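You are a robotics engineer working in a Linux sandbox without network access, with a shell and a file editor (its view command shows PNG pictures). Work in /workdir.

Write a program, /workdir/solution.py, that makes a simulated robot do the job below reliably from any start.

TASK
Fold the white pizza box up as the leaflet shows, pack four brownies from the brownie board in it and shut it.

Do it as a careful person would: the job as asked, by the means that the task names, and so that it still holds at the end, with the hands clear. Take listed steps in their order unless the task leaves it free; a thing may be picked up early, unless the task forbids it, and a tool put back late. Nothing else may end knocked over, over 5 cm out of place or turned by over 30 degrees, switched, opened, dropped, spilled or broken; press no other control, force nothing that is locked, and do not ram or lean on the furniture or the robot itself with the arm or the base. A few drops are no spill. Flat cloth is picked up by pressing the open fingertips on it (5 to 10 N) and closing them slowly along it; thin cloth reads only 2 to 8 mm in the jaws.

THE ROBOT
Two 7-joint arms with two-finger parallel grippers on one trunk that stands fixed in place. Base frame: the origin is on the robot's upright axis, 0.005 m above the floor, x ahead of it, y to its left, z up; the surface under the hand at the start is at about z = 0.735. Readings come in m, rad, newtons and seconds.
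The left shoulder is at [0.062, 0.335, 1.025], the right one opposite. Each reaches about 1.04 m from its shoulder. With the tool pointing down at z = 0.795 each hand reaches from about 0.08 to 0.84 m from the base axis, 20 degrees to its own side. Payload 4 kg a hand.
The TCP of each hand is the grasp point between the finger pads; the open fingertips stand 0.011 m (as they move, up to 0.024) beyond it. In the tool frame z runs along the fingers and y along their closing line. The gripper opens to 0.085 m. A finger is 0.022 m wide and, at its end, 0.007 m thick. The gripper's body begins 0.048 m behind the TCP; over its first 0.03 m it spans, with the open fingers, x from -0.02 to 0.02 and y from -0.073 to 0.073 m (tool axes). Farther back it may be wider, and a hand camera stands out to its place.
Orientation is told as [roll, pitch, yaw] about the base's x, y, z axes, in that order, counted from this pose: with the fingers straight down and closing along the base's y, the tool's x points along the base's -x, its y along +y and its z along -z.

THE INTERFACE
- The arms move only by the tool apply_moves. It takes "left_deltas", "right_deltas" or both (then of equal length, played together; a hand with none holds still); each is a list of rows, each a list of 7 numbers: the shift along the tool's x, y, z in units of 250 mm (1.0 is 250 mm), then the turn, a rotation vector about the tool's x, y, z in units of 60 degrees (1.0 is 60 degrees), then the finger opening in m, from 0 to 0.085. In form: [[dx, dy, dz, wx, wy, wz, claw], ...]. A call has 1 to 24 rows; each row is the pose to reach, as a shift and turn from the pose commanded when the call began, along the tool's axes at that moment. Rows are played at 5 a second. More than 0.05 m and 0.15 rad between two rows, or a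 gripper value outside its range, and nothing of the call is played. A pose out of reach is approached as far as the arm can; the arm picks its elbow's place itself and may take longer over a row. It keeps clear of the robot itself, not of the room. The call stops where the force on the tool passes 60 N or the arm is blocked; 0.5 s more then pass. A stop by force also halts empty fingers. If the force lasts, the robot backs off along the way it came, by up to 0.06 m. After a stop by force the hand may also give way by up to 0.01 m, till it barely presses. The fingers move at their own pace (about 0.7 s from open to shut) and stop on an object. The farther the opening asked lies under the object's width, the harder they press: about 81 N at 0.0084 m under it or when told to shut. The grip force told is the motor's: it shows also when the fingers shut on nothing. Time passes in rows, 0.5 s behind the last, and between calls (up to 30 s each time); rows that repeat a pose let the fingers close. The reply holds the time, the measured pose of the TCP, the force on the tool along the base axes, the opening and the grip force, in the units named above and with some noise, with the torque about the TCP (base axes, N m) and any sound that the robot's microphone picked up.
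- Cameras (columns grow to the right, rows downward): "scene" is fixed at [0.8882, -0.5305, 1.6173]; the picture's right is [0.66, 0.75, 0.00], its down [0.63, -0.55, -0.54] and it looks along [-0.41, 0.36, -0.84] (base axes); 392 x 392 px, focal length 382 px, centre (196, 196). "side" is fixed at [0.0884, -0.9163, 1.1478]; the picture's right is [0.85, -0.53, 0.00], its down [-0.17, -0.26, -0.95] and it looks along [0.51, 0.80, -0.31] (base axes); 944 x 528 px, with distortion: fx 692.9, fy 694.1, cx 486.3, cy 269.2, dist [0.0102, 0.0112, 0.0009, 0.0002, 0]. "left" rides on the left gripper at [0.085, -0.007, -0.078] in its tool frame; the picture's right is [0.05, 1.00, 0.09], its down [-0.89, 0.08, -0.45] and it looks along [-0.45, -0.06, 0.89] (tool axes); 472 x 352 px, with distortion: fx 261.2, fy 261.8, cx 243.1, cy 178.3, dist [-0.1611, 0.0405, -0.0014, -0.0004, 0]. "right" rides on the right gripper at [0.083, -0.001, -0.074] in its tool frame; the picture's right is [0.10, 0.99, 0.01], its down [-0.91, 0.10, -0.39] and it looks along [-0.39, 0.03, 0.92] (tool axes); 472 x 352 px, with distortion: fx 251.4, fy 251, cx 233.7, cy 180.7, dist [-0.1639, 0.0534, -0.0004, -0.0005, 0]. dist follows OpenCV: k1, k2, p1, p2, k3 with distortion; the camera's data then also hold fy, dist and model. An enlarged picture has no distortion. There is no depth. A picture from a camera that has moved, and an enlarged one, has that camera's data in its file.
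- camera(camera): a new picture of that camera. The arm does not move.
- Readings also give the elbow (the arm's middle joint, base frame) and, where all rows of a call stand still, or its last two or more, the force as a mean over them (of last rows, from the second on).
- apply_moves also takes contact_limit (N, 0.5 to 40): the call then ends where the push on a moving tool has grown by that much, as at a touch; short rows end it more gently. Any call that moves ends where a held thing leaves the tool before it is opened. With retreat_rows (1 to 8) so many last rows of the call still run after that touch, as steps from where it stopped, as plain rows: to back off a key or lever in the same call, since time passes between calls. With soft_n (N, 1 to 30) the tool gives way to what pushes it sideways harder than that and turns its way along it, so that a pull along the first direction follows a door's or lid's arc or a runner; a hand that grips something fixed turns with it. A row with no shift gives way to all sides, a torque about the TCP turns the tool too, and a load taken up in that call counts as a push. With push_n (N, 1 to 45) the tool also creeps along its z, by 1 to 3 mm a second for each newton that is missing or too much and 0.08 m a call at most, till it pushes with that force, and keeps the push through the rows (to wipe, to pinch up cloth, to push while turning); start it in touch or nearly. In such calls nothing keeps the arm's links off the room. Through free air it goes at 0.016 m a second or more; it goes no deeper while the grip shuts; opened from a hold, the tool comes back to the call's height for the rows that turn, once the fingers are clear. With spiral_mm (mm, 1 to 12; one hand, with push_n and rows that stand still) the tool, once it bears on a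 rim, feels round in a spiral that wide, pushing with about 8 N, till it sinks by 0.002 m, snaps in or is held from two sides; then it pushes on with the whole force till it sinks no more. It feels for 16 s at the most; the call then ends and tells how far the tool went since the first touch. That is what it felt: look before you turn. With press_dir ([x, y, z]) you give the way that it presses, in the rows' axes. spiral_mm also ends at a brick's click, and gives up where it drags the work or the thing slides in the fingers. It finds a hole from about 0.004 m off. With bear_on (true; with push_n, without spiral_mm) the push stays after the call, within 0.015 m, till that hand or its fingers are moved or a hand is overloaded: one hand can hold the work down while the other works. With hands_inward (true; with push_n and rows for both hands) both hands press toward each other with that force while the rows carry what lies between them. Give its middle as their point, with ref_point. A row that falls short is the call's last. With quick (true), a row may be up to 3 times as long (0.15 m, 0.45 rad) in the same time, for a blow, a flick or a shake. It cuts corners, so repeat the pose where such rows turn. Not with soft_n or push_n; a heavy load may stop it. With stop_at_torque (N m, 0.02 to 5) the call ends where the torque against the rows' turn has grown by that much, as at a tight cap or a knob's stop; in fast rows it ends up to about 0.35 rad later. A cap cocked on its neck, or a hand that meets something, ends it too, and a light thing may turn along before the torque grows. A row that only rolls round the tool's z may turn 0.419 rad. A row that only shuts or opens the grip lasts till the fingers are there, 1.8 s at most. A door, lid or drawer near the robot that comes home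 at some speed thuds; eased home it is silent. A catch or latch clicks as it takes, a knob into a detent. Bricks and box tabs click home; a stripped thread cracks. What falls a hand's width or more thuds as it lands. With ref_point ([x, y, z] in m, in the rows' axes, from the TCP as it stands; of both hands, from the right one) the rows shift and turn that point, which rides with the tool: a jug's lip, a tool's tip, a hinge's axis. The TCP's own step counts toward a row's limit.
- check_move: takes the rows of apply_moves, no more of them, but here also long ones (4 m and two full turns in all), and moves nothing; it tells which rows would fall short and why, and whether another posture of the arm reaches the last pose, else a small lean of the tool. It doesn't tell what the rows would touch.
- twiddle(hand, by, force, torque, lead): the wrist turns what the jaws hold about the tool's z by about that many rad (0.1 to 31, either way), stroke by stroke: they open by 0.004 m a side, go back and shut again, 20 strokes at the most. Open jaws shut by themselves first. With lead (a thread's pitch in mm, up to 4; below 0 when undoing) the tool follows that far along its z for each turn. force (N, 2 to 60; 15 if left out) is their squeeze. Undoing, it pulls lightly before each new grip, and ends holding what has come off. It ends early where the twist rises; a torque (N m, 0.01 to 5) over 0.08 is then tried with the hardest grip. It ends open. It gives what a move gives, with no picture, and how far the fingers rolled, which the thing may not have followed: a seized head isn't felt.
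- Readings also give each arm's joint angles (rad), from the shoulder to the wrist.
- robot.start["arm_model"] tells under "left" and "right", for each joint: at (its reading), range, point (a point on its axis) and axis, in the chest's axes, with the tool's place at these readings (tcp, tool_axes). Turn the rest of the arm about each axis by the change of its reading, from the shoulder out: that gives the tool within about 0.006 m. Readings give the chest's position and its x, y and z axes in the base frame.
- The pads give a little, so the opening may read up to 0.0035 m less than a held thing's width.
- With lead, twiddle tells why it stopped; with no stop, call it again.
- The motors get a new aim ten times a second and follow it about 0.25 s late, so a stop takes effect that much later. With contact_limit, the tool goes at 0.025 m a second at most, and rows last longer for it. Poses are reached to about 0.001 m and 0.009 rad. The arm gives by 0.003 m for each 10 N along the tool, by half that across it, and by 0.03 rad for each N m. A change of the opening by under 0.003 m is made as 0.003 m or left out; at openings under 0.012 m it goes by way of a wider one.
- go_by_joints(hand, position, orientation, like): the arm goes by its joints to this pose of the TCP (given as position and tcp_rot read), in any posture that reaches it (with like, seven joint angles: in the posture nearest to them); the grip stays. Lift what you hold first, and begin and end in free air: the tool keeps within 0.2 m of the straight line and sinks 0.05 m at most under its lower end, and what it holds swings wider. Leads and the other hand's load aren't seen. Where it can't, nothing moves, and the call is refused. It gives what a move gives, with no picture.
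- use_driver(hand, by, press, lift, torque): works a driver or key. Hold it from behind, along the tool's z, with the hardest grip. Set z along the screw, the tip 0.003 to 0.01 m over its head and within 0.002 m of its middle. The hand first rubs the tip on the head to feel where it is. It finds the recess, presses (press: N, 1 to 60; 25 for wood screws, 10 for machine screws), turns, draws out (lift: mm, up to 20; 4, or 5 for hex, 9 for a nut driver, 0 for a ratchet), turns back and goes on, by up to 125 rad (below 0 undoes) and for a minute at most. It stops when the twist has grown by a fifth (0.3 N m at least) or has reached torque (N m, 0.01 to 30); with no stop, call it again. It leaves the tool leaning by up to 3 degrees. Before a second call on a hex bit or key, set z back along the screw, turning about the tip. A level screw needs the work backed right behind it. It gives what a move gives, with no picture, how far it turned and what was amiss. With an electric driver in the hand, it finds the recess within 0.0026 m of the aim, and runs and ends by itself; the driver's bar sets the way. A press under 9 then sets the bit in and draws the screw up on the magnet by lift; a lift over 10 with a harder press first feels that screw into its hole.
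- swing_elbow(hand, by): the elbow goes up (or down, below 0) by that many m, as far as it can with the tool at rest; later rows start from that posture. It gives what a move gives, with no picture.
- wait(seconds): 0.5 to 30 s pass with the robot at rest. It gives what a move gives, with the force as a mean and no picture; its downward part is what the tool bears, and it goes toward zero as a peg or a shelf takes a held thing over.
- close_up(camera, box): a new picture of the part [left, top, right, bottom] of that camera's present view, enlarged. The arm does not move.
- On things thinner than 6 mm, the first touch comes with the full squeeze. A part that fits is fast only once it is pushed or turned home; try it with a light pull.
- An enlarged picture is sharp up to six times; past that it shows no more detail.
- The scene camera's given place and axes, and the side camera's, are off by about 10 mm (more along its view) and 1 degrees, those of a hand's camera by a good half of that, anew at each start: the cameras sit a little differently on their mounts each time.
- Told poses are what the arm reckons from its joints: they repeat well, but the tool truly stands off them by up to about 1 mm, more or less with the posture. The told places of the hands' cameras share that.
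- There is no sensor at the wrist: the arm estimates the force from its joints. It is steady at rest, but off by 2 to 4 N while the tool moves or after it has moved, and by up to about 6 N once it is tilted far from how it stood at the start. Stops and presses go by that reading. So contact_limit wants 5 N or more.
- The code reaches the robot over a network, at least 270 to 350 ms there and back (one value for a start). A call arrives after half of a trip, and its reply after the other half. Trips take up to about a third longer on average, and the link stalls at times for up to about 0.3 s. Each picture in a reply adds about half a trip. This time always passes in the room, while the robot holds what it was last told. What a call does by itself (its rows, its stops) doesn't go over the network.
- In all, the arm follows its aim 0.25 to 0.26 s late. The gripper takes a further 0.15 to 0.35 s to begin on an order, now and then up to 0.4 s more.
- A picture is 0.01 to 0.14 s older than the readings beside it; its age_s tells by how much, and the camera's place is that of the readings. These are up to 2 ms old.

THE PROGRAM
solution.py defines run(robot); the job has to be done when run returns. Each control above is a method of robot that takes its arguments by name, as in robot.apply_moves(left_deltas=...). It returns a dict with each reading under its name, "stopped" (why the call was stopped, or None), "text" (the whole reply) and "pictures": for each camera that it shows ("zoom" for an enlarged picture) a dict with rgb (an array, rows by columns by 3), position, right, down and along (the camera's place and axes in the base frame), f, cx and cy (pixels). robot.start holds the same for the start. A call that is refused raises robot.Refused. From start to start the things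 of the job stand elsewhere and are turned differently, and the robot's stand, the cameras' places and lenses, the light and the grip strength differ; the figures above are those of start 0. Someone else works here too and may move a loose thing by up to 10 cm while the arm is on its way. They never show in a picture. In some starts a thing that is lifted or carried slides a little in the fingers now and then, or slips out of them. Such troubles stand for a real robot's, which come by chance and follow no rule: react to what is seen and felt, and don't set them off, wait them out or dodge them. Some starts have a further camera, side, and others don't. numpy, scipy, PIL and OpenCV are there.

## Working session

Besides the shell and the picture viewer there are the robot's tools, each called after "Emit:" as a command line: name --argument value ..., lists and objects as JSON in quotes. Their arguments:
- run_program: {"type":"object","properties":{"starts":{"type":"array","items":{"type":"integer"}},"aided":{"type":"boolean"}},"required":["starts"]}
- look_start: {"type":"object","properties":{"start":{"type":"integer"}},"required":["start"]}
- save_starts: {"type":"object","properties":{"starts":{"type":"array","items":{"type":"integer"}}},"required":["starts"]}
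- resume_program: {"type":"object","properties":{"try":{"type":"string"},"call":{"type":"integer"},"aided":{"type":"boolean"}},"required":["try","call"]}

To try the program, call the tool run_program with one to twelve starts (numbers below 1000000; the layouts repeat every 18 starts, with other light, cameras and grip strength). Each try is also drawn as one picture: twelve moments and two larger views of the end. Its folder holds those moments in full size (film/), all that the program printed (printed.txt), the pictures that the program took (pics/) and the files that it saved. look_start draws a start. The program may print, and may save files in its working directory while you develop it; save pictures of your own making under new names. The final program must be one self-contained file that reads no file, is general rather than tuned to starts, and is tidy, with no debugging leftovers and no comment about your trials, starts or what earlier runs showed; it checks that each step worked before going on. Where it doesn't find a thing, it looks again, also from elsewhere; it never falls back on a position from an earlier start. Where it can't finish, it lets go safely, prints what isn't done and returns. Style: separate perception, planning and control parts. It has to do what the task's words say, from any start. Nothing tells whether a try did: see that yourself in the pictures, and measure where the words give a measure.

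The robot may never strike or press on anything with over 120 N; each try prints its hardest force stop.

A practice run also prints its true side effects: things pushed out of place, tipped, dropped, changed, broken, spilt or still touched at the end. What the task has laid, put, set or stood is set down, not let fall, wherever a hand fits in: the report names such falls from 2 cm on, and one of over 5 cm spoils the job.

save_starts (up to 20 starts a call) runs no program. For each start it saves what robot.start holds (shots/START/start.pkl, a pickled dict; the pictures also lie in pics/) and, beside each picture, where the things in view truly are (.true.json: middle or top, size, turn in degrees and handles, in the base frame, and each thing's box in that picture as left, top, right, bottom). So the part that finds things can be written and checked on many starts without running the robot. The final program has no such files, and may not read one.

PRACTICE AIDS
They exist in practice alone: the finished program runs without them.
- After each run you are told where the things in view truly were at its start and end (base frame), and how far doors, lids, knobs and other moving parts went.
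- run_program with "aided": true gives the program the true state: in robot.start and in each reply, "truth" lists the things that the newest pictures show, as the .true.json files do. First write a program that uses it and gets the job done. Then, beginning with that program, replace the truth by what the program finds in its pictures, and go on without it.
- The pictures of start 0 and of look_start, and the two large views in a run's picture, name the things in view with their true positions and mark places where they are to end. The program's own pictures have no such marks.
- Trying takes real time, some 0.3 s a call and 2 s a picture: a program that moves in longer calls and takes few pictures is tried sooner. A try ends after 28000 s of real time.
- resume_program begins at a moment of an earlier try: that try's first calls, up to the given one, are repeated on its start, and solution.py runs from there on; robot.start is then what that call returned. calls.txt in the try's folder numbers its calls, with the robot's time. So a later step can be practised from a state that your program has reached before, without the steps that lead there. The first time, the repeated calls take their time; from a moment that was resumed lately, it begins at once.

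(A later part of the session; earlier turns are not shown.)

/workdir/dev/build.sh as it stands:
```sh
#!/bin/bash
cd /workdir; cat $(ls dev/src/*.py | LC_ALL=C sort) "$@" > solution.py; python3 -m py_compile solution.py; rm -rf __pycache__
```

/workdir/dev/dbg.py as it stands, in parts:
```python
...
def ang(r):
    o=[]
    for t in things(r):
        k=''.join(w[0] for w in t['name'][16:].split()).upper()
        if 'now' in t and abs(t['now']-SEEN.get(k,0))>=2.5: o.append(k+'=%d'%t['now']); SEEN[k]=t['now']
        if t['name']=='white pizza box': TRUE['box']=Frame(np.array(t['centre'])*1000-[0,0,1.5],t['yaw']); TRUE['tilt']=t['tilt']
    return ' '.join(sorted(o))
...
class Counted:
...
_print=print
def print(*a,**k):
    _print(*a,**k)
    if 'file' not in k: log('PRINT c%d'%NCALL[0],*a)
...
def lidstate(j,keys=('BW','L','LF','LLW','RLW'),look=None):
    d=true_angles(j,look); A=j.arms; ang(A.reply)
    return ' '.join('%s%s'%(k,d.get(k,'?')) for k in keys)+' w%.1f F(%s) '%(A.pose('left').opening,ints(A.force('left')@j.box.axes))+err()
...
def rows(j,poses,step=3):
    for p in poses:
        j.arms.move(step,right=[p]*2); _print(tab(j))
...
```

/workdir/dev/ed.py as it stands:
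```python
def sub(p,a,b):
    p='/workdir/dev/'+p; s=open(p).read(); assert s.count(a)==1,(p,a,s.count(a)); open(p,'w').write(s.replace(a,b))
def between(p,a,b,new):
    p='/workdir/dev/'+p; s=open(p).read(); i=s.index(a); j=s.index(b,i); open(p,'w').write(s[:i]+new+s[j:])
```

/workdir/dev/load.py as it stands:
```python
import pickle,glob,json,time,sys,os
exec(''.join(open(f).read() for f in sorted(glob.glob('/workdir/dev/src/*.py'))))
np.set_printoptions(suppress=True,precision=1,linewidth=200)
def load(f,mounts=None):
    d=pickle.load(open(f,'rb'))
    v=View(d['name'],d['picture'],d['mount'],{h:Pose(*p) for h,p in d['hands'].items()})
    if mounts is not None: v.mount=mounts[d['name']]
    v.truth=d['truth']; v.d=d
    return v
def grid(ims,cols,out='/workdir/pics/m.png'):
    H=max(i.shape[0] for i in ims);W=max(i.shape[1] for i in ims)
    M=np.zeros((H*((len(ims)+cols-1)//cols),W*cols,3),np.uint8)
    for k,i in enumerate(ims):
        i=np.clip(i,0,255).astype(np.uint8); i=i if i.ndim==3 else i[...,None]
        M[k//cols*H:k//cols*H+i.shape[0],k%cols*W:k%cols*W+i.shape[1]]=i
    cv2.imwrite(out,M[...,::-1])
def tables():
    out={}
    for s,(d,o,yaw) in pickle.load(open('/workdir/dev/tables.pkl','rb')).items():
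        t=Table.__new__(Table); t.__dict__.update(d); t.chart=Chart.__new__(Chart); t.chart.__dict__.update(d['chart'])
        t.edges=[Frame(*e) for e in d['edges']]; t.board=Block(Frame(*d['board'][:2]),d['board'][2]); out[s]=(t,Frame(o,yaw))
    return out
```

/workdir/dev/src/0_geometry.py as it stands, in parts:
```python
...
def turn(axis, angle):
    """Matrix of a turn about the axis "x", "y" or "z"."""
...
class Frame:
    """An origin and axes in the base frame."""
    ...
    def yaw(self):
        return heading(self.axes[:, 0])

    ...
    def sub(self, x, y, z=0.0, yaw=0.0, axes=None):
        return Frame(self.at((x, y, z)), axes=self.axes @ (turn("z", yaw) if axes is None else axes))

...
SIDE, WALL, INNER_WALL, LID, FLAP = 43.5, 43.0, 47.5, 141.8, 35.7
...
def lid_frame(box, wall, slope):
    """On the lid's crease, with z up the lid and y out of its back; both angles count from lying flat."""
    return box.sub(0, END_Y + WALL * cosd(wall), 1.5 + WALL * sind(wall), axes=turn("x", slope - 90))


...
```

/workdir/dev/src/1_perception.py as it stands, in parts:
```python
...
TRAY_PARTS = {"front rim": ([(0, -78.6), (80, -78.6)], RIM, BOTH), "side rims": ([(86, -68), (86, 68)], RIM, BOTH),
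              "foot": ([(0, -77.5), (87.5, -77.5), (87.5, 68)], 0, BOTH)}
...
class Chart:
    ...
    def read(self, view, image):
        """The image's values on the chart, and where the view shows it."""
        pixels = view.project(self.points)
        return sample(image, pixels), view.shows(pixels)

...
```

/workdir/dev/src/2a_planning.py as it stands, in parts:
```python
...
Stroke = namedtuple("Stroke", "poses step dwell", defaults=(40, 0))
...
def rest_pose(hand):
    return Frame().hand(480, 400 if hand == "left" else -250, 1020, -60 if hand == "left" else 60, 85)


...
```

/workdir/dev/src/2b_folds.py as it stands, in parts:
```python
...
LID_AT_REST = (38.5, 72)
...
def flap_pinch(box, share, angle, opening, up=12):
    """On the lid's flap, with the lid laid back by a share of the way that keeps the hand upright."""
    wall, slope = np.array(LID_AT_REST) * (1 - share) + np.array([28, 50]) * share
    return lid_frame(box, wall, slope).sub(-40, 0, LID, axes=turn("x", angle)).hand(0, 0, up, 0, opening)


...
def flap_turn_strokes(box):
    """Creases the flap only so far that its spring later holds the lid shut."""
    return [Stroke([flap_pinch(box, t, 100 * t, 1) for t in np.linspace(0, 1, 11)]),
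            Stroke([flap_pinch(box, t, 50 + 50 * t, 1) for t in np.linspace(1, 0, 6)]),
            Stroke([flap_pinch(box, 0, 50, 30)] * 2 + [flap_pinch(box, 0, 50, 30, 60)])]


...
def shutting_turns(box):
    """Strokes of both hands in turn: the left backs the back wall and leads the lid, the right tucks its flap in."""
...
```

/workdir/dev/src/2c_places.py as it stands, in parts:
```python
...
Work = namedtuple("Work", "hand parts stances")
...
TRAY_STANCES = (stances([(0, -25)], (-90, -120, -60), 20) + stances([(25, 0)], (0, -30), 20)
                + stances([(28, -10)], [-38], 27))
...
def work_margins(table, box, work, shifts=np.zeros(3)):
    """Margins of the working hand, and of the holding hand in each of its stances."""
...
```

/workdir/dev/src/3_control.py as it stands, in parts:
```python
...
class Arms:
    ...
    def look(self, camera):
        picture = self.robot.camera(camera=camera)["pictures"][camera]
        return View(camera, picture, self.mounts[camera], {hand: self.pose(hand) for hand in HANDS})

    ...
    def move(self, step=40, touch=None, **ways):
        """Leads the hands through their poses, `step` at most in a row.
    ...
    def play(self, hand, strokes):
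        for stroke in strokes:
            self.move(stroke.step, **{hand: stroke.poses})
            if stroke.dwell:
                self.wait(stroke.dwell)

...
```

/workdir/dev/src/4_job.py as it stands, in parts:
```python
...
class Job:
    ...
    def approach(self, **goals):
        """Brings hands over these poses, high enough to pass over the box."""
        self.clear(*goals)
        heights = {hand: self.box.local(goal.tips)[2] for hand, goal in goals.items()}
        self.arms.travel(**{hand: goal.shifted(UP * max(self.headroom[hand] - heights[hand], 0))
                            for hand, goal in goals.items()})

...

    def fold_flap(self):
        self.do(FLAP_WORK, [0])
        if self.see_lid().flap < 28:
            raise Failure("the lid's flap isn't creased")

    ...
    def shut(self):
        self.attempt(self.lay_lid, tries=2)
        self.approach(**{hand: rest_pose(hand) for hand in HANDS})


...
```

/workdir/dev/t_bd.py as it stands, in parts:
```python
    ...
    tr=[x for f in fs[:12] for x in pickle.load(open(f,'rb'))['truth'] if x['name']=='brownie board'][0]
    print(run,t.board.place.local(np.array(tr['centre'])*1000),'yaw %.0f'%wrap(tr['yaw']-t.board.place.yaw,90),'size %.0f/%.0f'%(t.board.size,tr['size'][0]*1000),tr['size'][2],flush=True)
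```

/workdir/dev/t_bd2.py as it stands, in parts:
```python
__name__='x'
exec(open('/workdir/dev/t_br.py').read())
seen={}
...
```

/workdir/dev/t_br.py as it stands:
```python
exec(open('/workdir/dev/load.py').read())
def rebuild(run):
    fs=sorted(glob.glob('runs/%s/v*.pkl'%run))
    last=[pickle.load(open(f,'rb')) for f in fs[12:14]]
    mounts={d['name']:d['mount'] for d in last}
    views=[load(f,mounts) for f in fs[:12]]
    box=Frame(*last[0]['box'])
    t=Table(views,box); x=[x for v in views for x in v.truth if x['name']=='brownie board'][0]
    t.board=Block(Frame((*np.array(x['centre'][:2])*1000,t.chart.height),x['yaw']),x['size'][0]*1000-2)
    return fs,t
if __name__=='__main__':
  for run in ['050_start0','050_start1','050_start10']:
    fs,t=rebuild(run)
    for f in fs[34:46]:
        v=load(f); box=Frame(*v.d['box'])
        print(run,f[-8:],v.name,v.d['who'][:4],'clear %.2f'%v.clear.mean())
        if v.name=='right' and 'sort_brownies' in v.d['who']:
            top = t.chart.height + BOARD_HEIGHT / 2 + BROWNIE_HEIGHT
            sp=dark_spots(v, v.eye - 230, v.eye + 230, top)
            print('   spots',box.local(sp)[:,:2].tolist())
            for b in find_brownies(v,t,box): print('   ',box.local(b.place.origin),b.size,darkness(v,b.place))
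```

View /workdir/runs/183_start150/film.png

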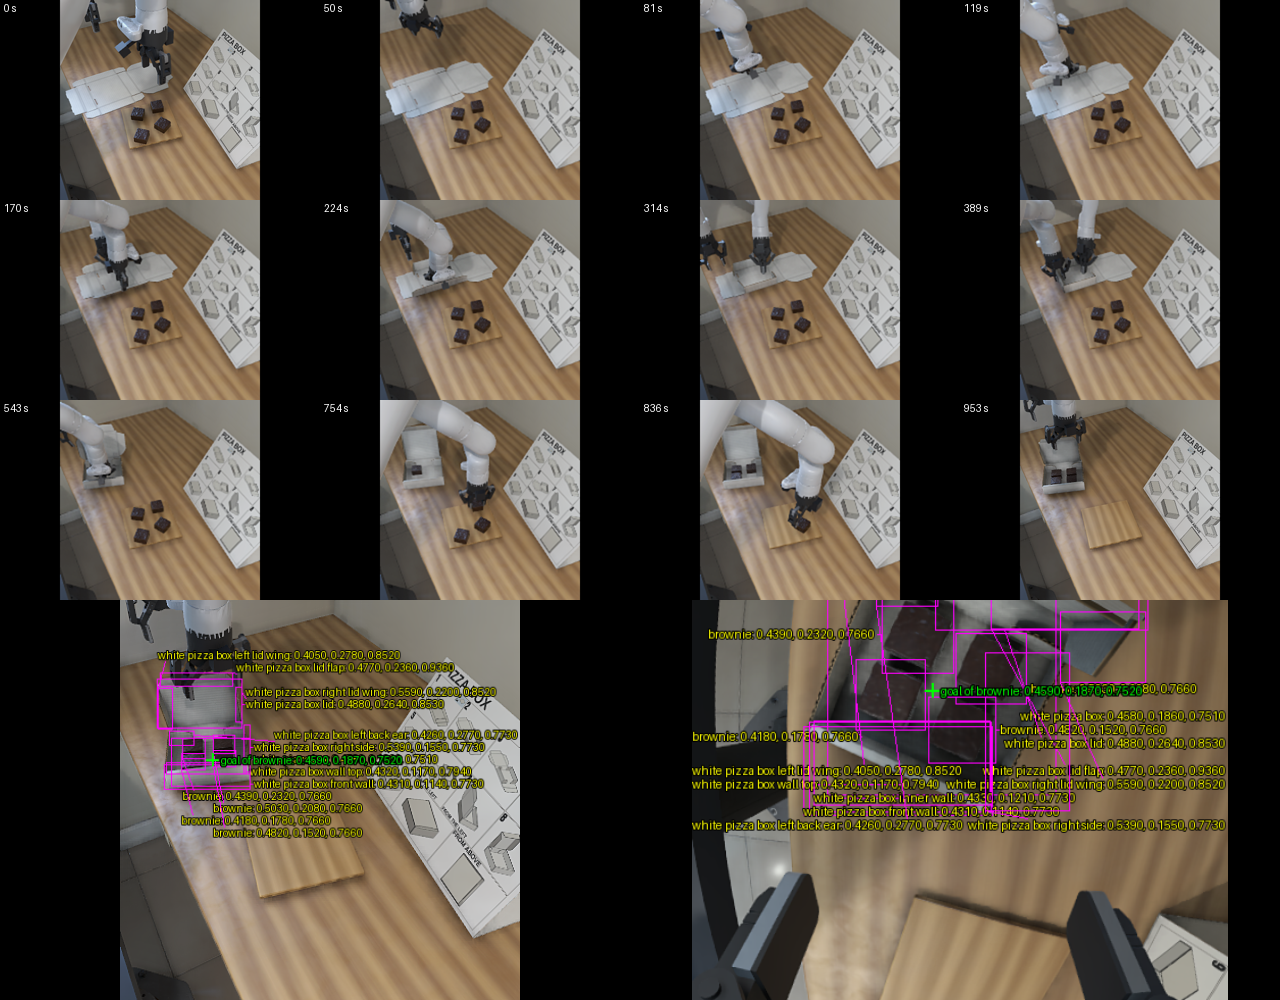

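View /workdir/runs/183_start148/film.png

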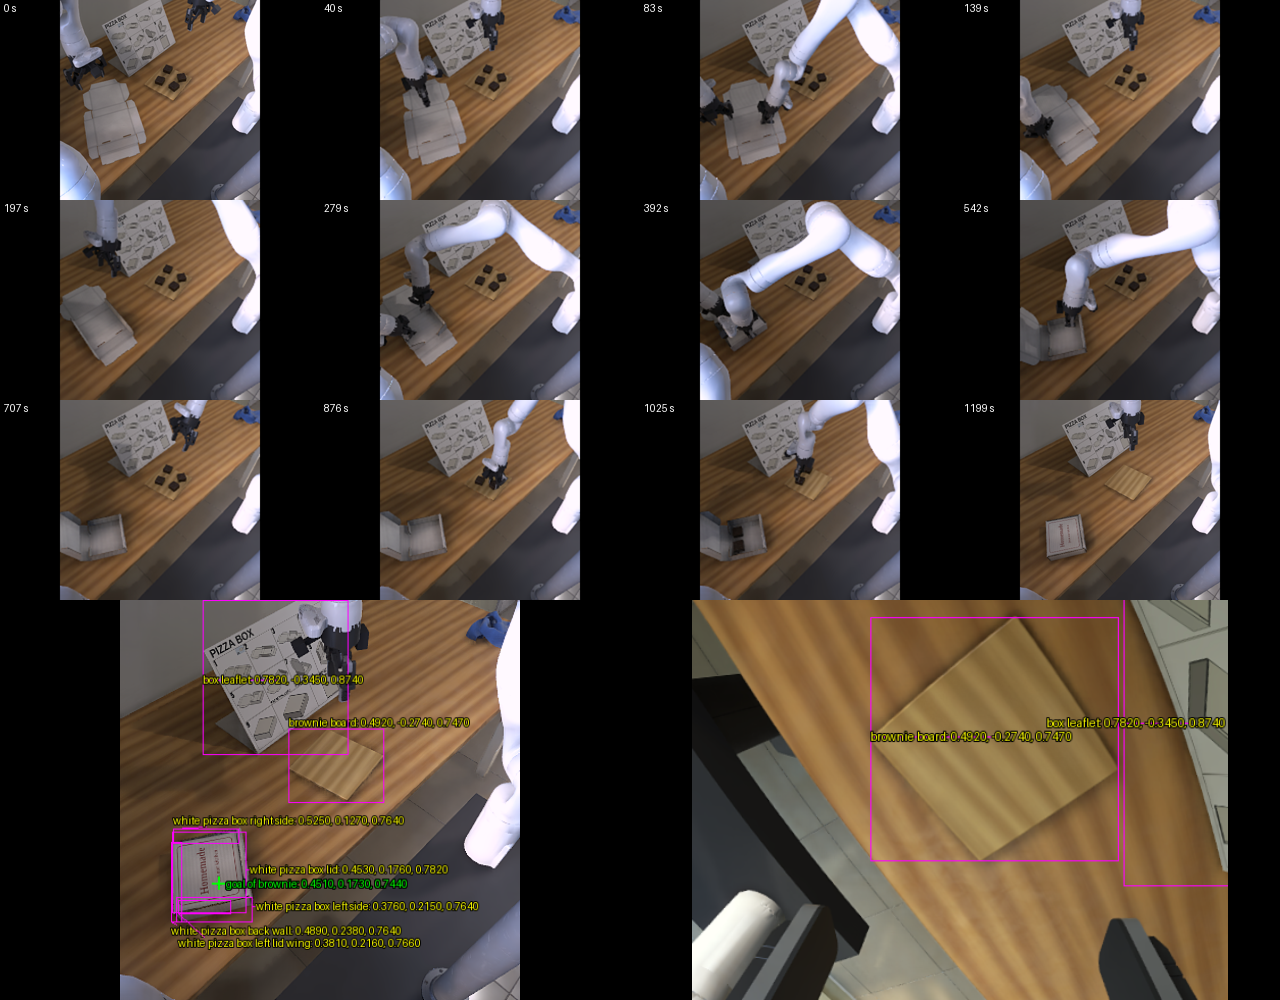

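```bash
cd /workdir; cp solution.py dev/final_183.py; ls runs/183_start150/pics | tail -44 | grep png | tr '\n' ' '; tail -50 runs/183_start150/calls.txt | tr '\n' ';'
```

```text
437_right.png 447_right.png 449_right.png 457_left.png 458_right.png 460_right.png 480_left.png 481_right.png 483_left.png 484_right.png 486_left.png 487_right.png 489_left.png 490_right.png 494_left.png 495_right.png 497_left.png 498_right.png 500_left.png 501_right.png 503_left.png 504_right.png 405 871.6 s apply_moves;406 874.2 s apply_moves;407 874.6 s camera;408 875.1 s camera;409 877.2 s apply_moves;410 877.6 s camera;411 881.5 s apply_moves;412 883.5 s apply_moves;413 885.4 s apply_moves;414 890.4 s apply_moves;415 893.5 s apply_moves;416 899.2 s apply_moves;417 900.6 s apply_moves;418 904.5 s apply_moves;419 908.3 s apply_moves;420 910.6 s apply_moves;421 912.4 s apply_moves;422 914.7 s apply_moves;423 917.2 s apply_moves;424 918.5 s apply_moves;425 921.5 s apply_moves;426 924.2 s apply_moves;427 928.5 s apply_moves;428 928.9 s camera;429 929.4 s camera;430 931.0 s apply_moves;431 931.4 s camera;432 931.9 s camera;433 933.3 s apply_moves;434 933.6 s camera;435 934.1 s camera;436 935.4 s apply_moves;437 935.8 s camera;438 936.3 s camera;439 938.0 s apply_moves;440 939.5 s apply_moves;441 940.6 s apply_moves;442 941.1 s camera;443 941.6 s camera;444 943.2 s apply_moves;445 943.5 s camera;446 944.1 s camera;447 946.1 s apply_moves;448 946.5 s camera;449 947.0 s camera;450 949.2 s apply_moves;451 949.6 s camera;452 950.1 s camera;453 951.8 s apply_moves;454 953.3 s apply_moves;
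```

```bash
cd /workdir; python3 - <<'E'
import cv2,numpy as np
ims=[cv2.imread('runs/183_start150/pics/%s.png'%n) for n in '457_left 458_right 460_right 480_left 481_right 484_right'.split()]
cv2.imwrite('pics/m.png',np.vstack([np.hstack(ims[:3]),np.hstack(ims[3:])]))
E
for s in 118 119 121; do tail -22 runs/177_start$s/log.txt | grep -E "play" | cut -c1-110; echo; done | head -30
```

```text
c393 t878 v92 play l w0.0 g31 e(0.4 -0.4 0.7 -0.5) 
c394 t880 v92 play r w0.0 g36 e(0.4 -0.4 0.7 -0.5) 
c395 t885 v92 play l w0.0 g31 e(0.5 -4.4 0.7 -0.5) BW=73 L=55
c396 t889 v92 play l w0.0 g31 e(0.5 -3.4 0.7 -0.5) BW=85 L=68
c398 t896 v92 play l w65.3 g0 e(0.5 -3.4 0.7 0.5) LBE=89 RBE=89
c399 t899 v92 play r w0.0 g36 e(0.5 -3.4 0.7 0.5) 
c400 t903 v92 play r w0.0 g36 e(0.4 1.6 0.7 0.5) L=72 LF=99
c401 t905 v92 play r w0.0 g36 e(0.4 1.6 0.7 0.5) L=80 LF=104
c402 t907 v92 play l w67.2 g7 e(1.4 1.6 0.7 0.5) 
c404 t910 v92 play r w0.0 g35 e(0.5 -2.4 0.7 -0.5) L=87 LF=89
c405 t913 v92 play r w0.0 g36 e(0.5 -2.4 0.7 -0.5) L=95 LF=84
c406 t914 v92 play l w65.3 g0 e(0.5 -2.4 0.7 -0.5) 
c407 t916 v92 play r w0.0 g36 e(0.5 -2.4 0.7 -0.5) 

c396 t861 v92 play l w0.0 g47 e(0.1 -0.4 0.2 0.3) 
c397 t863 v92 play r w0.0 g53 e(0.1 -0.4 0.2 0.3) 
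c398 t868 v92 play l w0.0 g47 e(0.2 -3.4 0.2 0.3) BW=75 L=54
c399 t871 v92 play l w0.0 g47 e(0.2 -2.4 0.2 0.3) BW=87 L=66
c401 t879 v92 play l w65.5 g0 e(0.2 -2.4 0.2 0.3) BW=83 L=71 LBE=89 RBE=89
c402 t882 v92 play r w0.0 g52 e(0.2 -2.4 0.2 0.3) 
c403 t886 v92 play r w0.0 g52 e(0.1 0.6 0.2 0.3) LF=106
c404 t888 v92 play r w0.0 g52 e(0.0 1.6 0.2 -0.7) L=80 LF=108
c405 t890 v92 play l w66.1 g8 e(1.1 0.7 0.2 -0.7) LF=114
c407 t893 v92 play r w0.0 g52 e(0.2 -1.4 0.2 -0.7) BW=86 L=87 LF=89
c408 t896 v92 play r w0.0 g52 e(0.2 -1.4 0.2 -0.7) L=95 LF=84
c409 t897 v92 play l w64.8 g0 e(0.2 -1.4 0.2 -0.7) 
c410 t899 v92 play r w0.0 g53 e(0.2 -1.4 0.2 -0.7) 

c403 t869 v92 play l w0.0 g50 e(0.1 -0.7 0.6 -0.1) 
c404 t870 v92 play r w0.0 g53 e(0.1 -0.7 0.6 -0.1) 
```

View /workdir/pics/m.png

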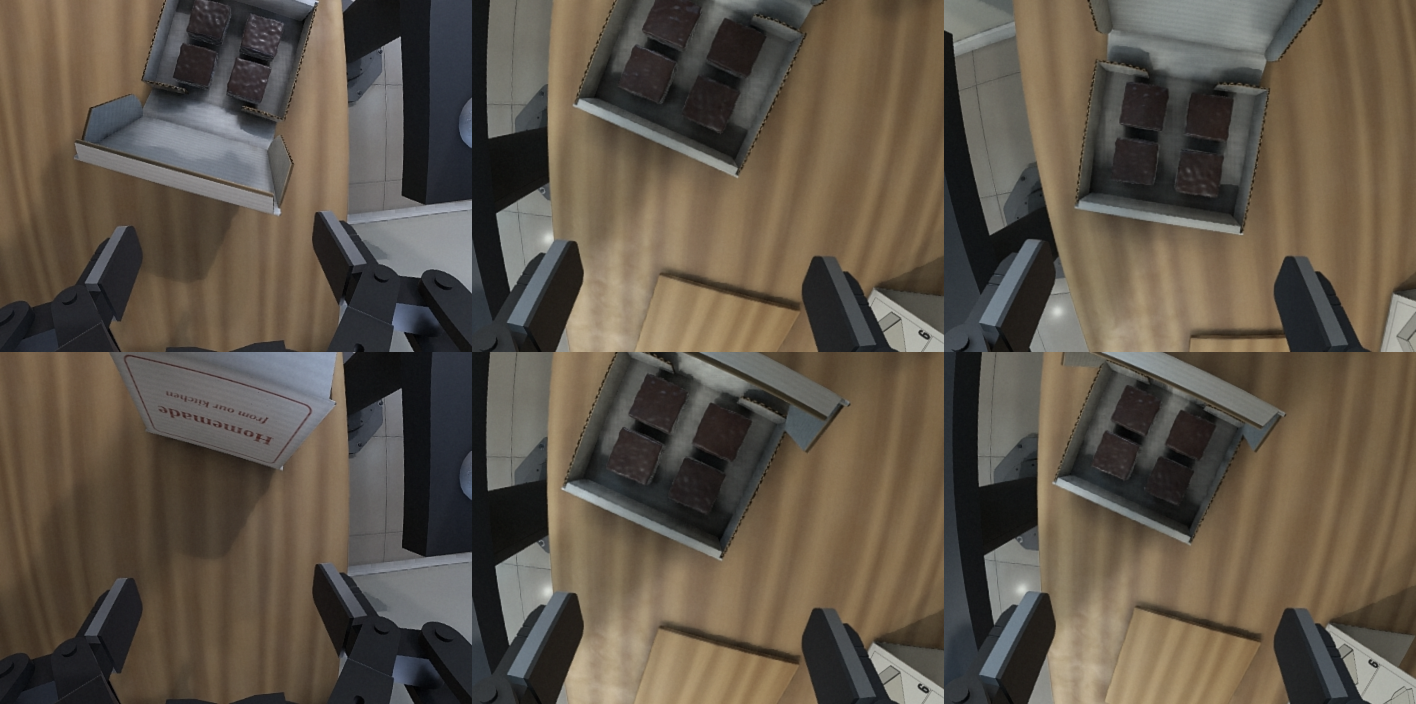

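```bash
cd /workdir; cat > dev/run_shut.py <<'E'

def run(robot):
    j=JOB[0]=Job(Counted(robot)); A=j.arms
    A.look('right'); ang(A.reply); j.box=TRUE['box'].sub(0,0,-0.5); j.headroom['left']=225
    j.marks=dict(TRAY_PARTS)
    A.look('left'); A.look('scene'); _print(lidstate(j))
    turns=shutting_turns(j.box)
    j.approach(**{hand: stroke.poses[0] for hand, stroke in turns[:2]})
    for n,(hand,stroke) in enumerate(turns):
        if n in (5,6):
            for p in stroke.poses:
                A.move(stroke.step,**{hand:[p]}); _print('  ',lidstate(j))
        else: A.play(hand,[stroke]); _print(n,hand,lidstate(j))
E
dev/build.sh dev/dbg.py dev/run_shut.py; grep -n "def lid_angles" -B3 -A40 dev/src/1_perception.py
```

```text
310-Lid = namedtuple("Lid", "wall slope flap wings")
311-
312-
313:def lid_angles(views, box):
314-    """The angles of the open lid and its three flaps at which their cut edges show best."""
315-    angles = np.arange(-6, 115, 2)
316-
317-    def best_at(wall, slope):
318-        lid = lid_frame(box, wall, slope).sub(0, 0, axes=turn("x", 90))
319-        flaps = [(lid.sub(0, LID, yaw=90), FLAP_OUTLINE)]
320-        flaps += [(lid.sub(side * WING_X, 0, yaw=outward(side)), WING_OUTLINE * (1, side)) for side in BOTH]
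321-        clarity = np.array([fold_clarity(views, *flap, angles) for flap in flaps])
322-        flap, *wings = angles[clarity.argmax(axis=1)]
323-        return clarity.max(axis=1).sum(), Lid(wall, slope, flap, dict(zip(BOTH, wings)))
324-
325-    fits = (best_at(wall, wall + bend) for wall in range(0, 43, 3) for bend in np.arange(0.7 * wall, 52, 1.5))
326-    return max(fits, key=lambda fit: fit[0])[1]
```

Emit:
resume_program --try "183_start150" --call 410 --aided true

```text
start 150: the program crashed; ended at 879 s after 3 calls; force stops 0; side effects: none; picture: runs/184_start150/film.png
truly, at the start (base frame, m): white pizza box middle [0.448, 0.12, 0.751], turned -92.0 degrees; brownie middle [0.544, -0.19, 0.774], turned 114.0 degrees; white pizza box inside top [0.449, 0.12, 0.752], turned -92.0 degrees; brownie middle [0.49, -0.095, 0.774], turned -130.0 degrees; brownie middle [0.573, -0.098, 0.774], turned 163.0 degrees; brownie middle [0.454, -0.197, 0.774], turned -45.0 degrees; brownie board middle [0.516, -0.144, 0.755], turned 165.0 degrees; white pizza box front wall middle [0.349, 0.123, 0.751], turned to -0.0 degrees (shut 90.0, open 0.0); white pizza box left side middle [0.451, 0.228, 0.751], turned to 0.0 degrees (shut 90.0, open 0.0); white pizza box back wall middle [0.546, 0.117, 0.751], turned to -0.0 degrees (shut 90.0, open 0.0); white pizza box right side middle [0.445, 0.012, 0.751], turned to 0.0 degrees (shut 90.0, open 0.0); white pizza box wall top middle [0.325, 0.124, 0.751], turned to -0.0 degrees (shut 90.0, open 0.0); white pizza box left front ear middle [0.351, 0.231, 0.751], turned to -0.0 degrees (shut 90.0, open 0.0); white pizza box inner wall middle [0.3, 0.124, 0.751], turned to -0.0 degrees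 (shut 90.0, open 0.0); white pizza box left back ear middle [0.548, 0.225, 0.751], turned to 0.0 degrees (shut 90.0, open 0.0); white pizza box right front ear middle [0.344, 0.015, 0.751], turned to -0.0 degrees (shut 90.0, open 0.0)
truly, at the end (base frame, m): white pizza box middle [0.47, 0.217, 0.751], turned -20.0 degrees; brownie middle [0.45, 0.264, 0.766], turned -111.0 degrees; white pizza box inside top [0.47, 0.219, 0.752], turned -20.0 degrees; brownie middle [0.515, 0.239, 0.766], turned 160.0 degrees; brownie middle [0.429, 0.208, 0.766], turned -21.0 degrees; brownie middle [0.494, 0.182, 0.766], turned 70.0 degrees; white pizza box lid flap middle [0.52, 0.353, 0.924], turned to 48.7 degrees (shut 90.0, open 0.0); white pizza box left lid wing middle [0.434, 0.358, 0.848], turned to 89.7 degrees (shut 90.0, open 0.0); white pizza box lid middle [0.517, 0.343, 0.841], turned to 43.9 degrees (shut 90.0, open 0.0); white pizza box wall top middle [0.444, 0.148, 0.794], turned to 90.8 degrees (shut 90.0, open 0.0); white pizza box inner wall middle [0.445, 0.152, 0.773], turned to 88.3 degrees (shut 90.0, open 0.0); white pizza box front wall middle [0.443, 0.145, 0.773], turned to 89.3 degrees (shut 90.0, open 0.0); white pizza box right front ear middle [0.5, 0.128, 0.773], turned to 89.5 degrees (shut 90.0, open 0.0); white pizza box right lid wing middle [0.588, 0.301, 0.848], turned to 90.7 degrees (shut 90.0, open 0.0); white pizza box left front ear middle [0.388, 0.169, 0.773], turned to 89.5 degrees (shut 90.0, open 0.0); white pizza box right side middle [0.551, 0.187, 0.773], turned to 89.3 degrees (shut 90.0, open 0.0)
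truly, parts that move: white pizza box front wall turns from 90 (shut) to 0 (open) degrees: -0 at the start, -0 to 92.8 on the way, 89.3 at the end; white pizza box left side turns from 90 (shut) to 0 (open) degrees: 0 at the start, 0 to 135.5 on the way, 89.3 at the end; white pizza box back wall turns from 90 (shut) to 0 (open) degrees: -0 at the start, -0.1 to 79.7 on the way, 29.6 at the end; white pizza box right side turns from 90 (shut) to 0 (open) degrees: 0 at the start, 0 to 136.5 on the way, 89.3 at the end; white pizza box wall top turns from 90 (shut) to 0 (open) degrees: -0 at the start, -0 to 98.4 on the way, 90.8 at the end; white pizza box left front ear turns from 90 (shut) to 0 (open) degrees: -0 at the start, -2.4 to 141 on the way, 89.5 at the end; white pizza box inner wall turns from 90 (shut) to 0 (open) degrees: -0 at the start, -0 to 103.5 on the way, 88.3 at the end; white pizza box left back ear turns from 90 (shut) to 0 (open) degrees: 0 at the start, -2.4 to 171 on the way, 91.9 at the end
Traceback (most recent call last):
  File "solution.py", line 2046, in run
    A.look('left'); A.look('scene'); _print(lidstate(j))
                    ~~~~~~^^^^^^^^^
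  File "solution.py", line 1947, in _look
    pickle.dump(dict(name=camera,picture=picture,hands={h:tuple(p) for h,p in hands.items()},truth=things(r),mount=self.mounts[camera].copy(),time=self.reply['time'],who=names,marks=list(JOB[0].marks),box=getattr(JOB[0],'box',None) and (JOB[0].box.origin,JOB[0].box.yaw)),open('v%03d.pkl'%len(SHOTS),'wb'))
                                                                                                                   ~~~~~~~~~~~^^^^^^^^
KeyError: 'scene'
```

```bash
cd /workdir; sed -i "s/A.look('left'); A.look('scene'); /A.look('left'); /" dev/run_shut.py; dev/build.sh dev/dbg.py dev/run_shut.py
```

```text
(no output)
```

Emit:
resume_program --try "183_start150" --call 410 --aided true

```text
start 150: the program ran to its end; ended at 929 s after 24 calls; force stops 0; side effects: treat box lid is still touched; picture: runs/185_start150/film.png
truly, at the start (base frame, m): white pizza box middle [0.448, 0.12, 0.751], turned -92.0 degrees; brownie middle [0.544, -0.19, 0.774], turned 114.0 degrees; white pizza box inside top [0.449, 0.12, 0.752], turned -92.0 degrees; brownie middle [0.49, -0.095, 0.774], turned -130.0 degrees; brownie middle [0.573, -0.098, 0.774], turned 163.0 degrees; brownie middle [0.454, -0.197, 0.774], turned -45.0 degrees; brownie board middle [0.516, -0.144, 0.755], turned 165.0 degrees; white pizza box front wall middle [0.349, 0.123, 0.751], turned to -0.0 degrees (shut 90.0, open 0.0); white pizza box left side middle [0.451, 0.228, 0.751], turned to 0.0 degrees (shut 90.0, open 0.0); white pizza box back wall middle [0.546, 0.117, 0.751], turned to -0.0 degrees (shut 90.0, open 0.0); white pizza box right side middle [0.445, 0.012, 0.751], turned to 0.0 degrees (shut 90.0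, open 0.0); white pizza box wall top middle [0.325, 0.124, 0.751], turned to -0.0 degrees (shut 90.0, open 0.0); white pizza box left front ear middle [0.351, 0.231, 0.751], turned to -0.0 degrees (shut 90.0, open 0.0); white pizza box inner wall middle [0.3, 0.124, 0.751], turned to -0.0 degrees (shut 90.0, open 0.0); white pizza box left back ear middle [0.548, 0.225, 0.751], turned to 0.0 degrees (shut 90.0, open 0.0); white pizza box right front ear middle [0.344, 0.015, 0.751], turned to -0.0 degrees (shut 90.0, open 0.0)
truly, at the end (base frame, m): white pizza box middle [0.461, 0.195, 0.751], turned -21.0 degrees; brownie middle [0.442, 0.241, 0.766], turned -111.0 degrees; white pizza box inside top [0.462, 0.197, 0.752], turned -21.0 degrees; brownie middle [0.506, 0.217, 0.766], turned 159.0 degrees; brownie middle [0.421, 0.187, 0.766], turned -21.0 degrees; brownie middle [0.485, 0.161, 0.766], turned 69.0 degrees; white pizza box lid flap middle [0.444, 0.151, 0.883], turned to 21.7 degrees (shut 90.0, open 0.0); white pizza box back wall middle [0.49, 0.27, 0.772], turned to 79.8 degrees (shut 90.0, open 0.0); white pizza box lid middle [0.471, 0.22, 0.836], turned to 63.5 degrees (shut 90.0, open 0.0); white pizza box left back ear middle [0.429, 0.286, 0.773], turned to 88.7 degrees (shut 90.0, open 0.0); white pizza box right back ear middle [0.546, 0.242, 0.773], turned to 88.7 degrees (shut 90.0, open 0.0); white pizza box wall top middle [0.435, 0.127, 0.794], turned to 90.8 degrees (shut 90.0, open 0.0); white pizza box left lid wing middle [0.39, 0.238, 0.825], turned to 89.2 degrees (shut 90.0, open 0.0); white pizza box right lid wing middle [0.543, 0.18, 0.825], turned to 90.1 degrees (shut 90.0, open 0.0); white pizza box front wall middle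 [0.434, 0.123, 0.773], turned to 89.3 degrees (shut 90.0, open 0.0); white pizza box inner wall middle [0.436, 0.13, 0.773], turned to 88.3 degrees (shut 90.0, open 0.0)
truly, parts that move: white pizza box front wall turns from 90 (shut) to 0 (open) degrees: -0 at the start, -0 to 89.3 on the way, 89.3 at the end; white pizza box left side turns from 90 (shut) to 0 (open) degrees: 0 at the start, 0 to 89.3 on the way, 89.3 at the end; white pizza box back wall turns from 90 (shut) to 0 (open) degrees: -0 at the start, -0 to 90.6 on the way, 79.8 at the end; white pizza box right side turns from 90 (shut) to 0 (open) degrees: 0 at the start, 0 to 89.3 on the way, 89.3 at the end; white pizza box wall top turns from 90 (shut) to 0 (open) degrees: -0 at the start, -0 to 90.8 on the way, 90.8 at the end; white pizza box left front ear turns from 90 (shut) to 0 (open) degrees: -0 at the start, -0 to 89.5 on the way, 89.5 at the end; white pizza box inner wall turns from 90 (shut) to 0 (open) degrees: -0 at the start, -0 to 88.3 on the way, 88.3 at the end; white pizza box left back ear turns from 90 (shut) to 0 (open) degrees: 0 at the start, 0 to 91.9 on the way, 88.7 at the end
BW? L44 LF49 LLW90 RLW91 w85.0 F(0,1,1) e(0.0 0.0 0.5 0.0)
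0 left BW30 L44 LF49 LLW90 RLW91 w0.0 F(1,0,2) e(0.0 0.0 0.5 0.0)
1 right BW? L44 LF49 LLW90 RLW91 w0.0 F(1,0,1) e(0.0 0.0 0.5 0.0)
2 left BW77 L58 LF? LLW90 RLW91 w0.0 F(-1,3,4) e(0.1 -3.2 0.5 0.0)
3 left BW86 L70 LF49 LLW90 RLW91 w0.0 F(0,1,2) e(-0.3 -2.2 0.5 0.0)
4 left BW86 L70 LF49 LLW89 RLW? w63.6 F(0,1,3) e(-0.3 -2.2 0.5 0.0)
   BW84 L71 LF49 LLW89 RLW? w66.4 F(0,0,3) e(-0.8 -6.7 0.5 0.0)
   BW84 L71 LF49 LLW89 RLW90 w66.4 F(0,0,4) e(-0.8 -6.7 0.5 0.0)
   BW84 L71 LF49 LLW89 RLW90 w66.4 F(-1,0,3) e(-0.8 -6.7 0.5 0.0)
   BW84 L72 LF52 LLW89 RLW90 w66.4 F(-1,0,2) e(-0.9 -3.5 0.5 0.0)
   BW84 L74 LF53 LLW89 RLW90 w66.4 F(-1,1,2) e(-1.2 -2.6 0.5 0.0)
   BW85 L77 LF53 LLW89 RLW? w66.4 F(-1,1,2) e(-1.2 -2.6 0.5 0.0)
   BW85 L80 LF53 LLW89 RLW? w66.8 F(-1,1,2) e(-0.6 -1.3 0.5 0.0)
   BW86 L82 LF49 LLW89 RLW? w66.8 F(-1,1,2) e(-0.6 -1.3 0.5 0.0)
   BW87 L83 LF49 LLW89 RLW? w66.4 F(0,0,2) e(-0.6 -1.3 0.5 0.0)
7 right BW91 L87 LF19 LLW89 RLW? w66.4 F(0,0,2) e(-0.6 -1.3 0.5 0.0)
8 left BW91 L87 LF15 LLW89 RLW? w66.4 F(0,0,3) e(-0.6 -1.3 0.5 0.0)
9 right BW88 L83 LF34 LLW89 RLW? w66.8 F(0,0,4) e(-1.0 -20.6 0.5 -1.0)
10 right BW87 L92 LF0 LLW? RLW90 w66.4 F(0,0,3) e(-1.0 -20.6 0.5 -1.0)
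11 left BW87 L92 LF-1 LLW? RLW90 w66.4 F(-1,-1,2) e(-1.0 -20.6 0.5 -1.0)
12 right BW80 L64 LF22 LLW89 RLW90 w66.4 F(-1,-1,3) e(-0.9 -23.8 0.5 -1.0)
```

```bash
cd /workdir; cat > dev/shutstat.py <<'E'
import glob,re,sys
for f in sorted(glob.glob('runs/%s_start*/log.txt'%sys.argv[1])):
    st={};rows=[];mx=0
    for l in open(f):
        if l.startswith('END'): continue
        for k,v in re.findall(r'\b([A-Z]+)=(-?\d+)',l): st[k]=int(v)
        if ' play ' in l: rows.append((l.split()[4],dict(st)))
    if ''.join(r[0] for r in rows[-13:])!='lrlllrrrlrrlr': continue
    r=[x[1] for x in rows[-13:]]
    g=lambda s:'%d/%d/%d'%(s.get('BW',0),s.get('L',0),s.get('LF',0))
    print(f[5:-8].replace('start',''),*[g(r[i]) for i in (0,5,6,7,8,12)])
E
python3 dev/shutstat.py '1[3-7]?'; grep -n "LID\b.*=\|FLAP\b.*=" dev/src/0_geometry.py; grep -n "def lid_frame" -A6 dev/src/*.py; sed -n 1,110p dev/src/2c_places.py
```

```text
131_72 32/42/49 84/71/49 84/71/103 84/81/107 84/81/107 86/95/84
131_73 32/42/48 84/72/48 84/72/98 84/81/103 84/81/103 86/95/84
131_74 34/42/48 83/71/48 83/71/102 83/80/107 83/80/107 86/95/84
131_75 33/41/49 84/72/49 84/72/98 84/81/103 84/81/103 88/93/86
131_76 32/42/49 83/71/49 83/71/100 83/81/106 83/81/106 86/95/84
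131_77 32/41/49 86/70/49 83/70/106 83/80/110 83/80/110 88/92/87
131_78 32/40/49 84/71/49 84/71/103 84/81/108 84/81/108 87/95/84
131_79 32/38/49 84/72/49 84/72/105 84/81/108 84/81/108 87/93/87
131_80 32/40/49 84/72/49 84/72/99 84/81/102 84/81/102 86/95/84
131_82 32/40/49 84/71/49 84/71/103 84/81/108 84/81/108 89/93/87
131_83 32/40/48 86/70/48 86/73/106 86/80/110 86/80/115 90/91/88
142_84 32/42/49 84/72/49 84/72/99 84/81/99 84/81/104 86/95/84
142_85 32/40/49 83/71/49 83/71/103 83/81/107 83/81/111 86/95/84
142_86 31/39/48 84/71/48 84/71/103 84/81/107 84/81/107 87/95/84
142_87 33/39/49 85/70/49 85/70/106 85/80/111 85/80/111 85/94/84
142_88 32/43/49 83/71/49 83/71/103 83/80/108 83/83/100 86/94/85
142_89 33/36/51 83/70/51 83/70/102 83/80/107 83/83/107 86/94/84
142_90 31/42/48 85/71/48 85/71/107 85/81/107 85/81/112 88/94/85
142_91 86/95/84 86/95/84 86/95/84 86/95/84 86/95/84 86/95/84
142_92 33/40/49 83/71/49 83/71/99 83/80/103 83/80/106 86/95/84
142_93 32/41/49 86/69/49 86/72/105 86/81/108 86/81/108 86/93/85
142_94 30/42/48 83/70/48 83/70/100 83/80/106 83/80/106 86/95/84
142_95 31/39/48 83/71/48 83/71/97 83/81/103 83/84/103 86/95/84
152_100 34/41/49 83/70/49 83/70/103 83/80/108 83/80/111 86/95/84
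152_101 35/39/50 83/71/50 83/71/98 83/80/103 83/83/103 86/94/84
152_102 32/41/49 83/71/49 83/71/103 83/80/107 83/80/107 86/95/84
152_103 34/40/49 83/71/49 83/71/103 83/80/108 83/80/108 87/93/86
152_105 32/42/48 86/70/48 84/70/100 84/81/104 84/81/107 87/94/85
152_86 34/40/48 84/71/48 84/71/106 84/81/109 84/81/113 87/95/84
152_92 31/41/48 83/71/48 83/71/101 83/80/104 83/83/104 86/95/84
152_96 32/42/48 84/71/48 84/71/103 84/80/108 84/80/108 86/95/84
152_97 33/41/49 83/71/49 83/71/102 83/78/109 83/82/112 87/95/84
152_99 33/37/48 83/71/48 83/71/101 83/80/106 83/80/106 87/94/85
169_117 49/54/13 83/71/13 83/71/99 83/80/103 83/82/103 86/95/84
177_113 35/41/49 83/71/49 83/71/101 83/81/105 83/81/105 86/95/84
177_118 31/41/48 85/68/48 85/72/99 85/80/104 85/80/104 85/95/84
177_119 32/40/49 83/71/49 83/71/106 83/80/108 83/80/114 86/95/84
177_121 34/39/49 84/72/49 84/72/103 84/81/107 84/81/110 86/95/84
177_122 32/41/49 84/72/49 84/72/101 84/81/106 84/81/106 86/95/84
177_124 32/39/49 84/70/49 84/70/102 84/80/108 84/80/108 84/94/84
177_125 30/41/49 84/72/49 84/72/105 84/80/108 84/80/108 88/93/87
177_126 32/39/48 83/71/48 83/71/100 83/80/107 83/80/107 86/95/84
177_127 32/40/49 84/71/49 84/71/107 84/81/107 84/81/111 87/95/84
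177_128 31/38/48 83/71/48 83/71/100 83/80/105 83/80/105 86/95/84
130:SIDE, WALL, INNER_WALL, LID, FLAP = 43.5, 43.0, 47.5, 141.8, 35.7
dev/src/0_geometry.py:161:def lid_frame(box, wall, slope):
dev/src/0_geometry.py-162-    """On the lid's crease, with z up the lid and y out of its back; both angles count from lying flat."""
dev/src/0_geometry.py-163-    return box.sub(0, END_Y + WALL * cosd(wall), 1.5 + WALL * sind(wall), axes=turn("x", slope - 90))
dev/src/0_geometry.py-164-
dev/src/0_geometry.py-165-
dev/src/0_geometry.py-166-def mirrored_outline(corners):
dev/src/0_geometry.py-167-    half = np.array([(x, y, 0) for x, y in corners], float)


# Where the box has to lie for the folds, and how the other hand holds it down.

Work = namedtuple("Work", "hand parts stances")
Station = namedtuple("Station", "place outline grips")


def stances(spots, headings, lean=25):
    return [(x, y, toward + roll, lean, toward)
            for (x, y), toward, roll in itertools.product(spots, headings, (0, 180))]


def side_stances(side):
    return stances([(-side * 40, 0)], outward(-side) + np.array([0, -30, 30, -60, 60]))


def near_hand(side):
    return "right" if side > 0 else "left"


def side_work(side, hand, camera):
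    return Work(hand, [partial(side_strokes, side=side, camera=camera)], side_stances(side))


def ears_work(side):
    parts = [partial(ear_strokes, side=side, end=end) for end in BOTH] + [partial(upright_strokes, side=side)]
    return Work(near_hand(side), parts, side_stances(side))


def lid_work(*lid):
    return Work("left", [lambda box: lid_lift_strokes(box, *lid), back_wall_strokes], TRAY_STANCES)


def wing_work(side, creased=False):
    parts = (wing_grasp_strokes, wing_turn_strokes, wing_flatten_strokes, wing_release_strokes)
    return Work("left", [partial(part, side=side) for part in parts[2 * creased:]], TRAY_STANCES)


TRAY_STANCES = (stances([(0, -25)], (-90, -120, -60), 20) + stances([(25, 0)], (0, -30), 20)
                + stances([(28, -10)], [-38], 27))
FRONT_WORK = Work("right", [front_lift_strokes, front_roll_strokes],
                  stances([(0, 45), (-20, 38)], (135, 155)))
FLAP_WORK = Work("left", [flap_grasp_strokes, flap_turn_strokes], TRAY_STANCES)
SHUTTING_WORK = Work("right", [lambda box: [stroke for hand, stroke in shutting_turns(box) if hand == "right"]], [])
PACKING_WORK = Work("right", [partial(laying_strokes, berth=berth, opening=40) for berth in BERTHS], [])


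def margin(table, hand, poses, shifts=np.zeros(3)):
    """What is left of reach, of room round the hand and of table under low fingers, for each shift."""
    middles, radii = (np.concatenate(part) for part in zip(*(pose.spheres() for pose in poses)))
    middles = middles + np.asarray(shifts)[..., None, :]
    aloft = 10 * np.maximum(middles[..., 2] - table.chart.height - 15, 0)
    room = np.minimum(table.clearance(middles) - radii + 10, 2 * table.from_edge(middles) + aloft)
    return np.minimum(reach_margin(hand, poses, shifts), room.min(axis=-1))


def work_margins(table, box, work, shifts=np.zeros(3)):
    """Margins of the working hand, and of the holding hand in each of its stances."""
    poses = poses_of([stroke for part in work.parts for stroke in part(box)])[::2]
    holding = [pressing_pose(box, *stance) for stance in work.stances]
    gaps = arm_gaps(work.hand, poses, holding)
    return margin(table, work.hand, poses, shifts), np.array(
        [np.minimum(margin(table, OTHER[work.hand], [pose], shifts), gap) for pose, gap in zip(holding, gaps)])


def work_margin(table, box, work, shifts=np.zeros(3)):
    working, holding = work_margins(table, box, work, shifts)
    return np.minimum(working, holding.max(axis=0)) if work.stances else working


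def best_stance(table, box, work):
    return work.stances[np.minimum(work_margins(table, box, work)[1], 35).argmax()]


def best_side(table, box, sides):
    """The side wall to raise next, and the work that does it with the most room."""
    options = [(side, side_work(side, hand, camera)) for side in sides
               for hand in (near_hand(side), near_hand(-side)) for camera in (90, -90)]
    return max(options, key=lambda option: min(work_margin(table, box, option[1]), 35))


def best_place(table, works, outline, yaws):
    """The place for the box that leaves these works the most room."""
    middle = np.array([480, 160, table.chart.height])
    shifts = np.array([(x, y, 0) for x in range(-90, 140, 10) for y in range(-140, 150, 10)])
    floor = np.array([(x * SIDE_X, y * END_Y, 0) for x in BOTH for y in BOTH])
    best = (np.inf, None)
    for yaw in yaws:
        box = Frame(middle, yaw)
        card, corners = (box.at(points) + shifts[:, None] for points in (outline, floor))
        margins = [work_margin(table, box, work, shifts) for work in works]
        margins += [2 * table.clearance(card).min(axis=1) - 20, table.from_edge(card).min(axis=1) + 50,
                    2 * table.from_edge(corners).min(axis=1) + 10]
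        strain = np.exp(-np.clip(margins, -300, 100) / 12).sum(axis=0)
        if strain.min() < best[0]:
            best = (strain.min(), Frame(middle + shifts[strain.argmin()], yaw))
    return best[1]


def sliding_way(table, grips, outline, start, goal):
    """The grip and the places by which the box is slid to open ground, turned there and slid to the goal."""
    pivot = (outline.min(axis=0) + outline.max(axis=0)) / 2
    first, last = start.at(pivot), goal.at(pivot)
    yaws = start.yaw + wrap(goal.yaw - start.yaw) * np.clip(np.arange(-4, 13) / 8, 0, 1)
    best = (np.inf, None)
    for x, y in itertools.product(range(-120, 121, 30), range(-60, 181, 30)):
        via = (first + last) / 2 + (x, y, 0)
        middles = np.vstack([np.linspace(first, via, 5), [via] * 7, np.linspace(via, last, 5)])
        places = [Frame(middle, yaw).sub(*-pivot) for middle, yaw in zip(middles, yaws)]
```

```bash
cd /workdir; cat > /tmp/pl.py <<'E'
__name__='x'
exec(open('dev/t_br.py').read())
def variant(wall_,slope_,far):
    global flap_pinch
    def flap_pinch(box, share, angle, opening, up=12):
        wall, slope = np.array(LID_AT_REST) * (1 - share) + np.array([wall_, slope_]) * share
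        return lid_frame(box, wall, slope).sub(-40, 0, LID, axes=turn("x", angle)).hand(0, 0, up, 0, opening)
    def fts(box):
        return [Stroke([flap_pinch(box, t, far * t, 1) for t in np.linspace(0, 1, 11)]),
            Stroke([flap_pinch(box, t, far/2*(1 + t), 1) for t in np.linspace(1, 0, 6)]),
            Stroke([flap_pinch(box, 0, far/2, 30)] * 2 + [flap_pinch(box, 0, far/2, 30, 60)])]
    return Work("left", [flap_grasp_strokes, fts], TRAY_STANCES)
for s in (118,119,121,122,124,125,126,127,128):
    fs,t=rebuild('177_start%d'%s)
    for f in fs:
        d=pickle.load(open(f,'rb'))
        if 'fold_flap' in d['who']: box=Frame(*d['box']); break
    out=[]
    for v in ((28,50,100),(28,50,116),(25,40,116),(22,34,116)):
        w=variant(*v); a,b=work_margins(t,box,w); out.append('%.0f/%.0f'%(a,b.max()))
    print(s,box.yaw.__round__(),out)
E
python3 /tmp/pl.py
```

```text
118 0 ['91/35', '55/17', '87/33', '108/45']
119 -2 ['95/39', '60/22', '92/39', '105/51']
121 -30 ['102/75', '102/42', '102/68', '102/84']
122 -20 ['107/75', '107/42', '107/68', '107/80']
124 -30 ['78/75', '78/42', '78/68', '78/80']
125 -30 ['99/75', '99/42', '99/68', '99/79']
126 1 ['89/32', '54/14', '86/31', '106/43']
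127 -20 ['109/75', '107/42', '109/68', '109/79']
128 -31 ['102/54', '102/42', '102/54', '102/56']
```

```bash
cd /workdir; cat > /tmp/e.py <<'E'
exec(open('dev/ed.py').read())
sub('src/2b_folds.py','np.array([28, 50]) * share','np.array([25, 39]) * share')
sub('src/2b_folds.py','''    """Creases the flap only so far that its spring later holds the lid shut."""
    return [Stroke([flap_pinch(box, t, 100 * t, 1) for t in np.linspace(0, 1, 11)]),
            Stroke([flap_pinch(box, t, 50 + 50 * t, 1) for t in np.linspace(1, 0, 6)]),
            Stroke([flap_pinch(box, 0, 50, 30)] * 2 + [flap_pinch(box, 0, 50, 30, 60)])]''','''    """Creases the flap so far that a finger can tuck it in, but leaves it the spring that holds the lid shut."""
    return [Stroke([flap_pinch(box, t, 116 * t, 1) for t in np.linspace(0, 1, 13)]),
            Stroke([flap_pinch(box, t, 58 + 58 * t, 1) for t in np.linspace(1, 0, 7)]),
            Stroke([flap_pinch(box, 0, 58, 30)] * 2 + [flap_pinch(box, 0, 58, 30, 60)])]''')
sub('run_shut.py','''    turns=shutting_turns(j.box)
''','''    b=j.box
    j.approach(left=flap_pinch(b,0,49,50,60),right=rest_pose('right'))
    A.play('left',[Stroke([flap_pinch(b,0,49,50,60),flap_pinch(b,0,49,50)]),Stroke([flap_pinch(b,0,49,1)]*2),Stroke([flap_pinch(b,t,49+67*t,1) for t in np.linspace(0,1,13)])]); _print(lidstate(j))
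    A.play('left',flap_turn_strokes(b)[1:]); _print(lidstate(j)); j.box=TRUE['box'].sub(0,0,-0.5)
    turns=shutting_turns(j.box)
''')
E
python3 /tmp/e.py; dev/build.sh dev/dbg.py dev/run_shut.py
```

```text
(no output)
```

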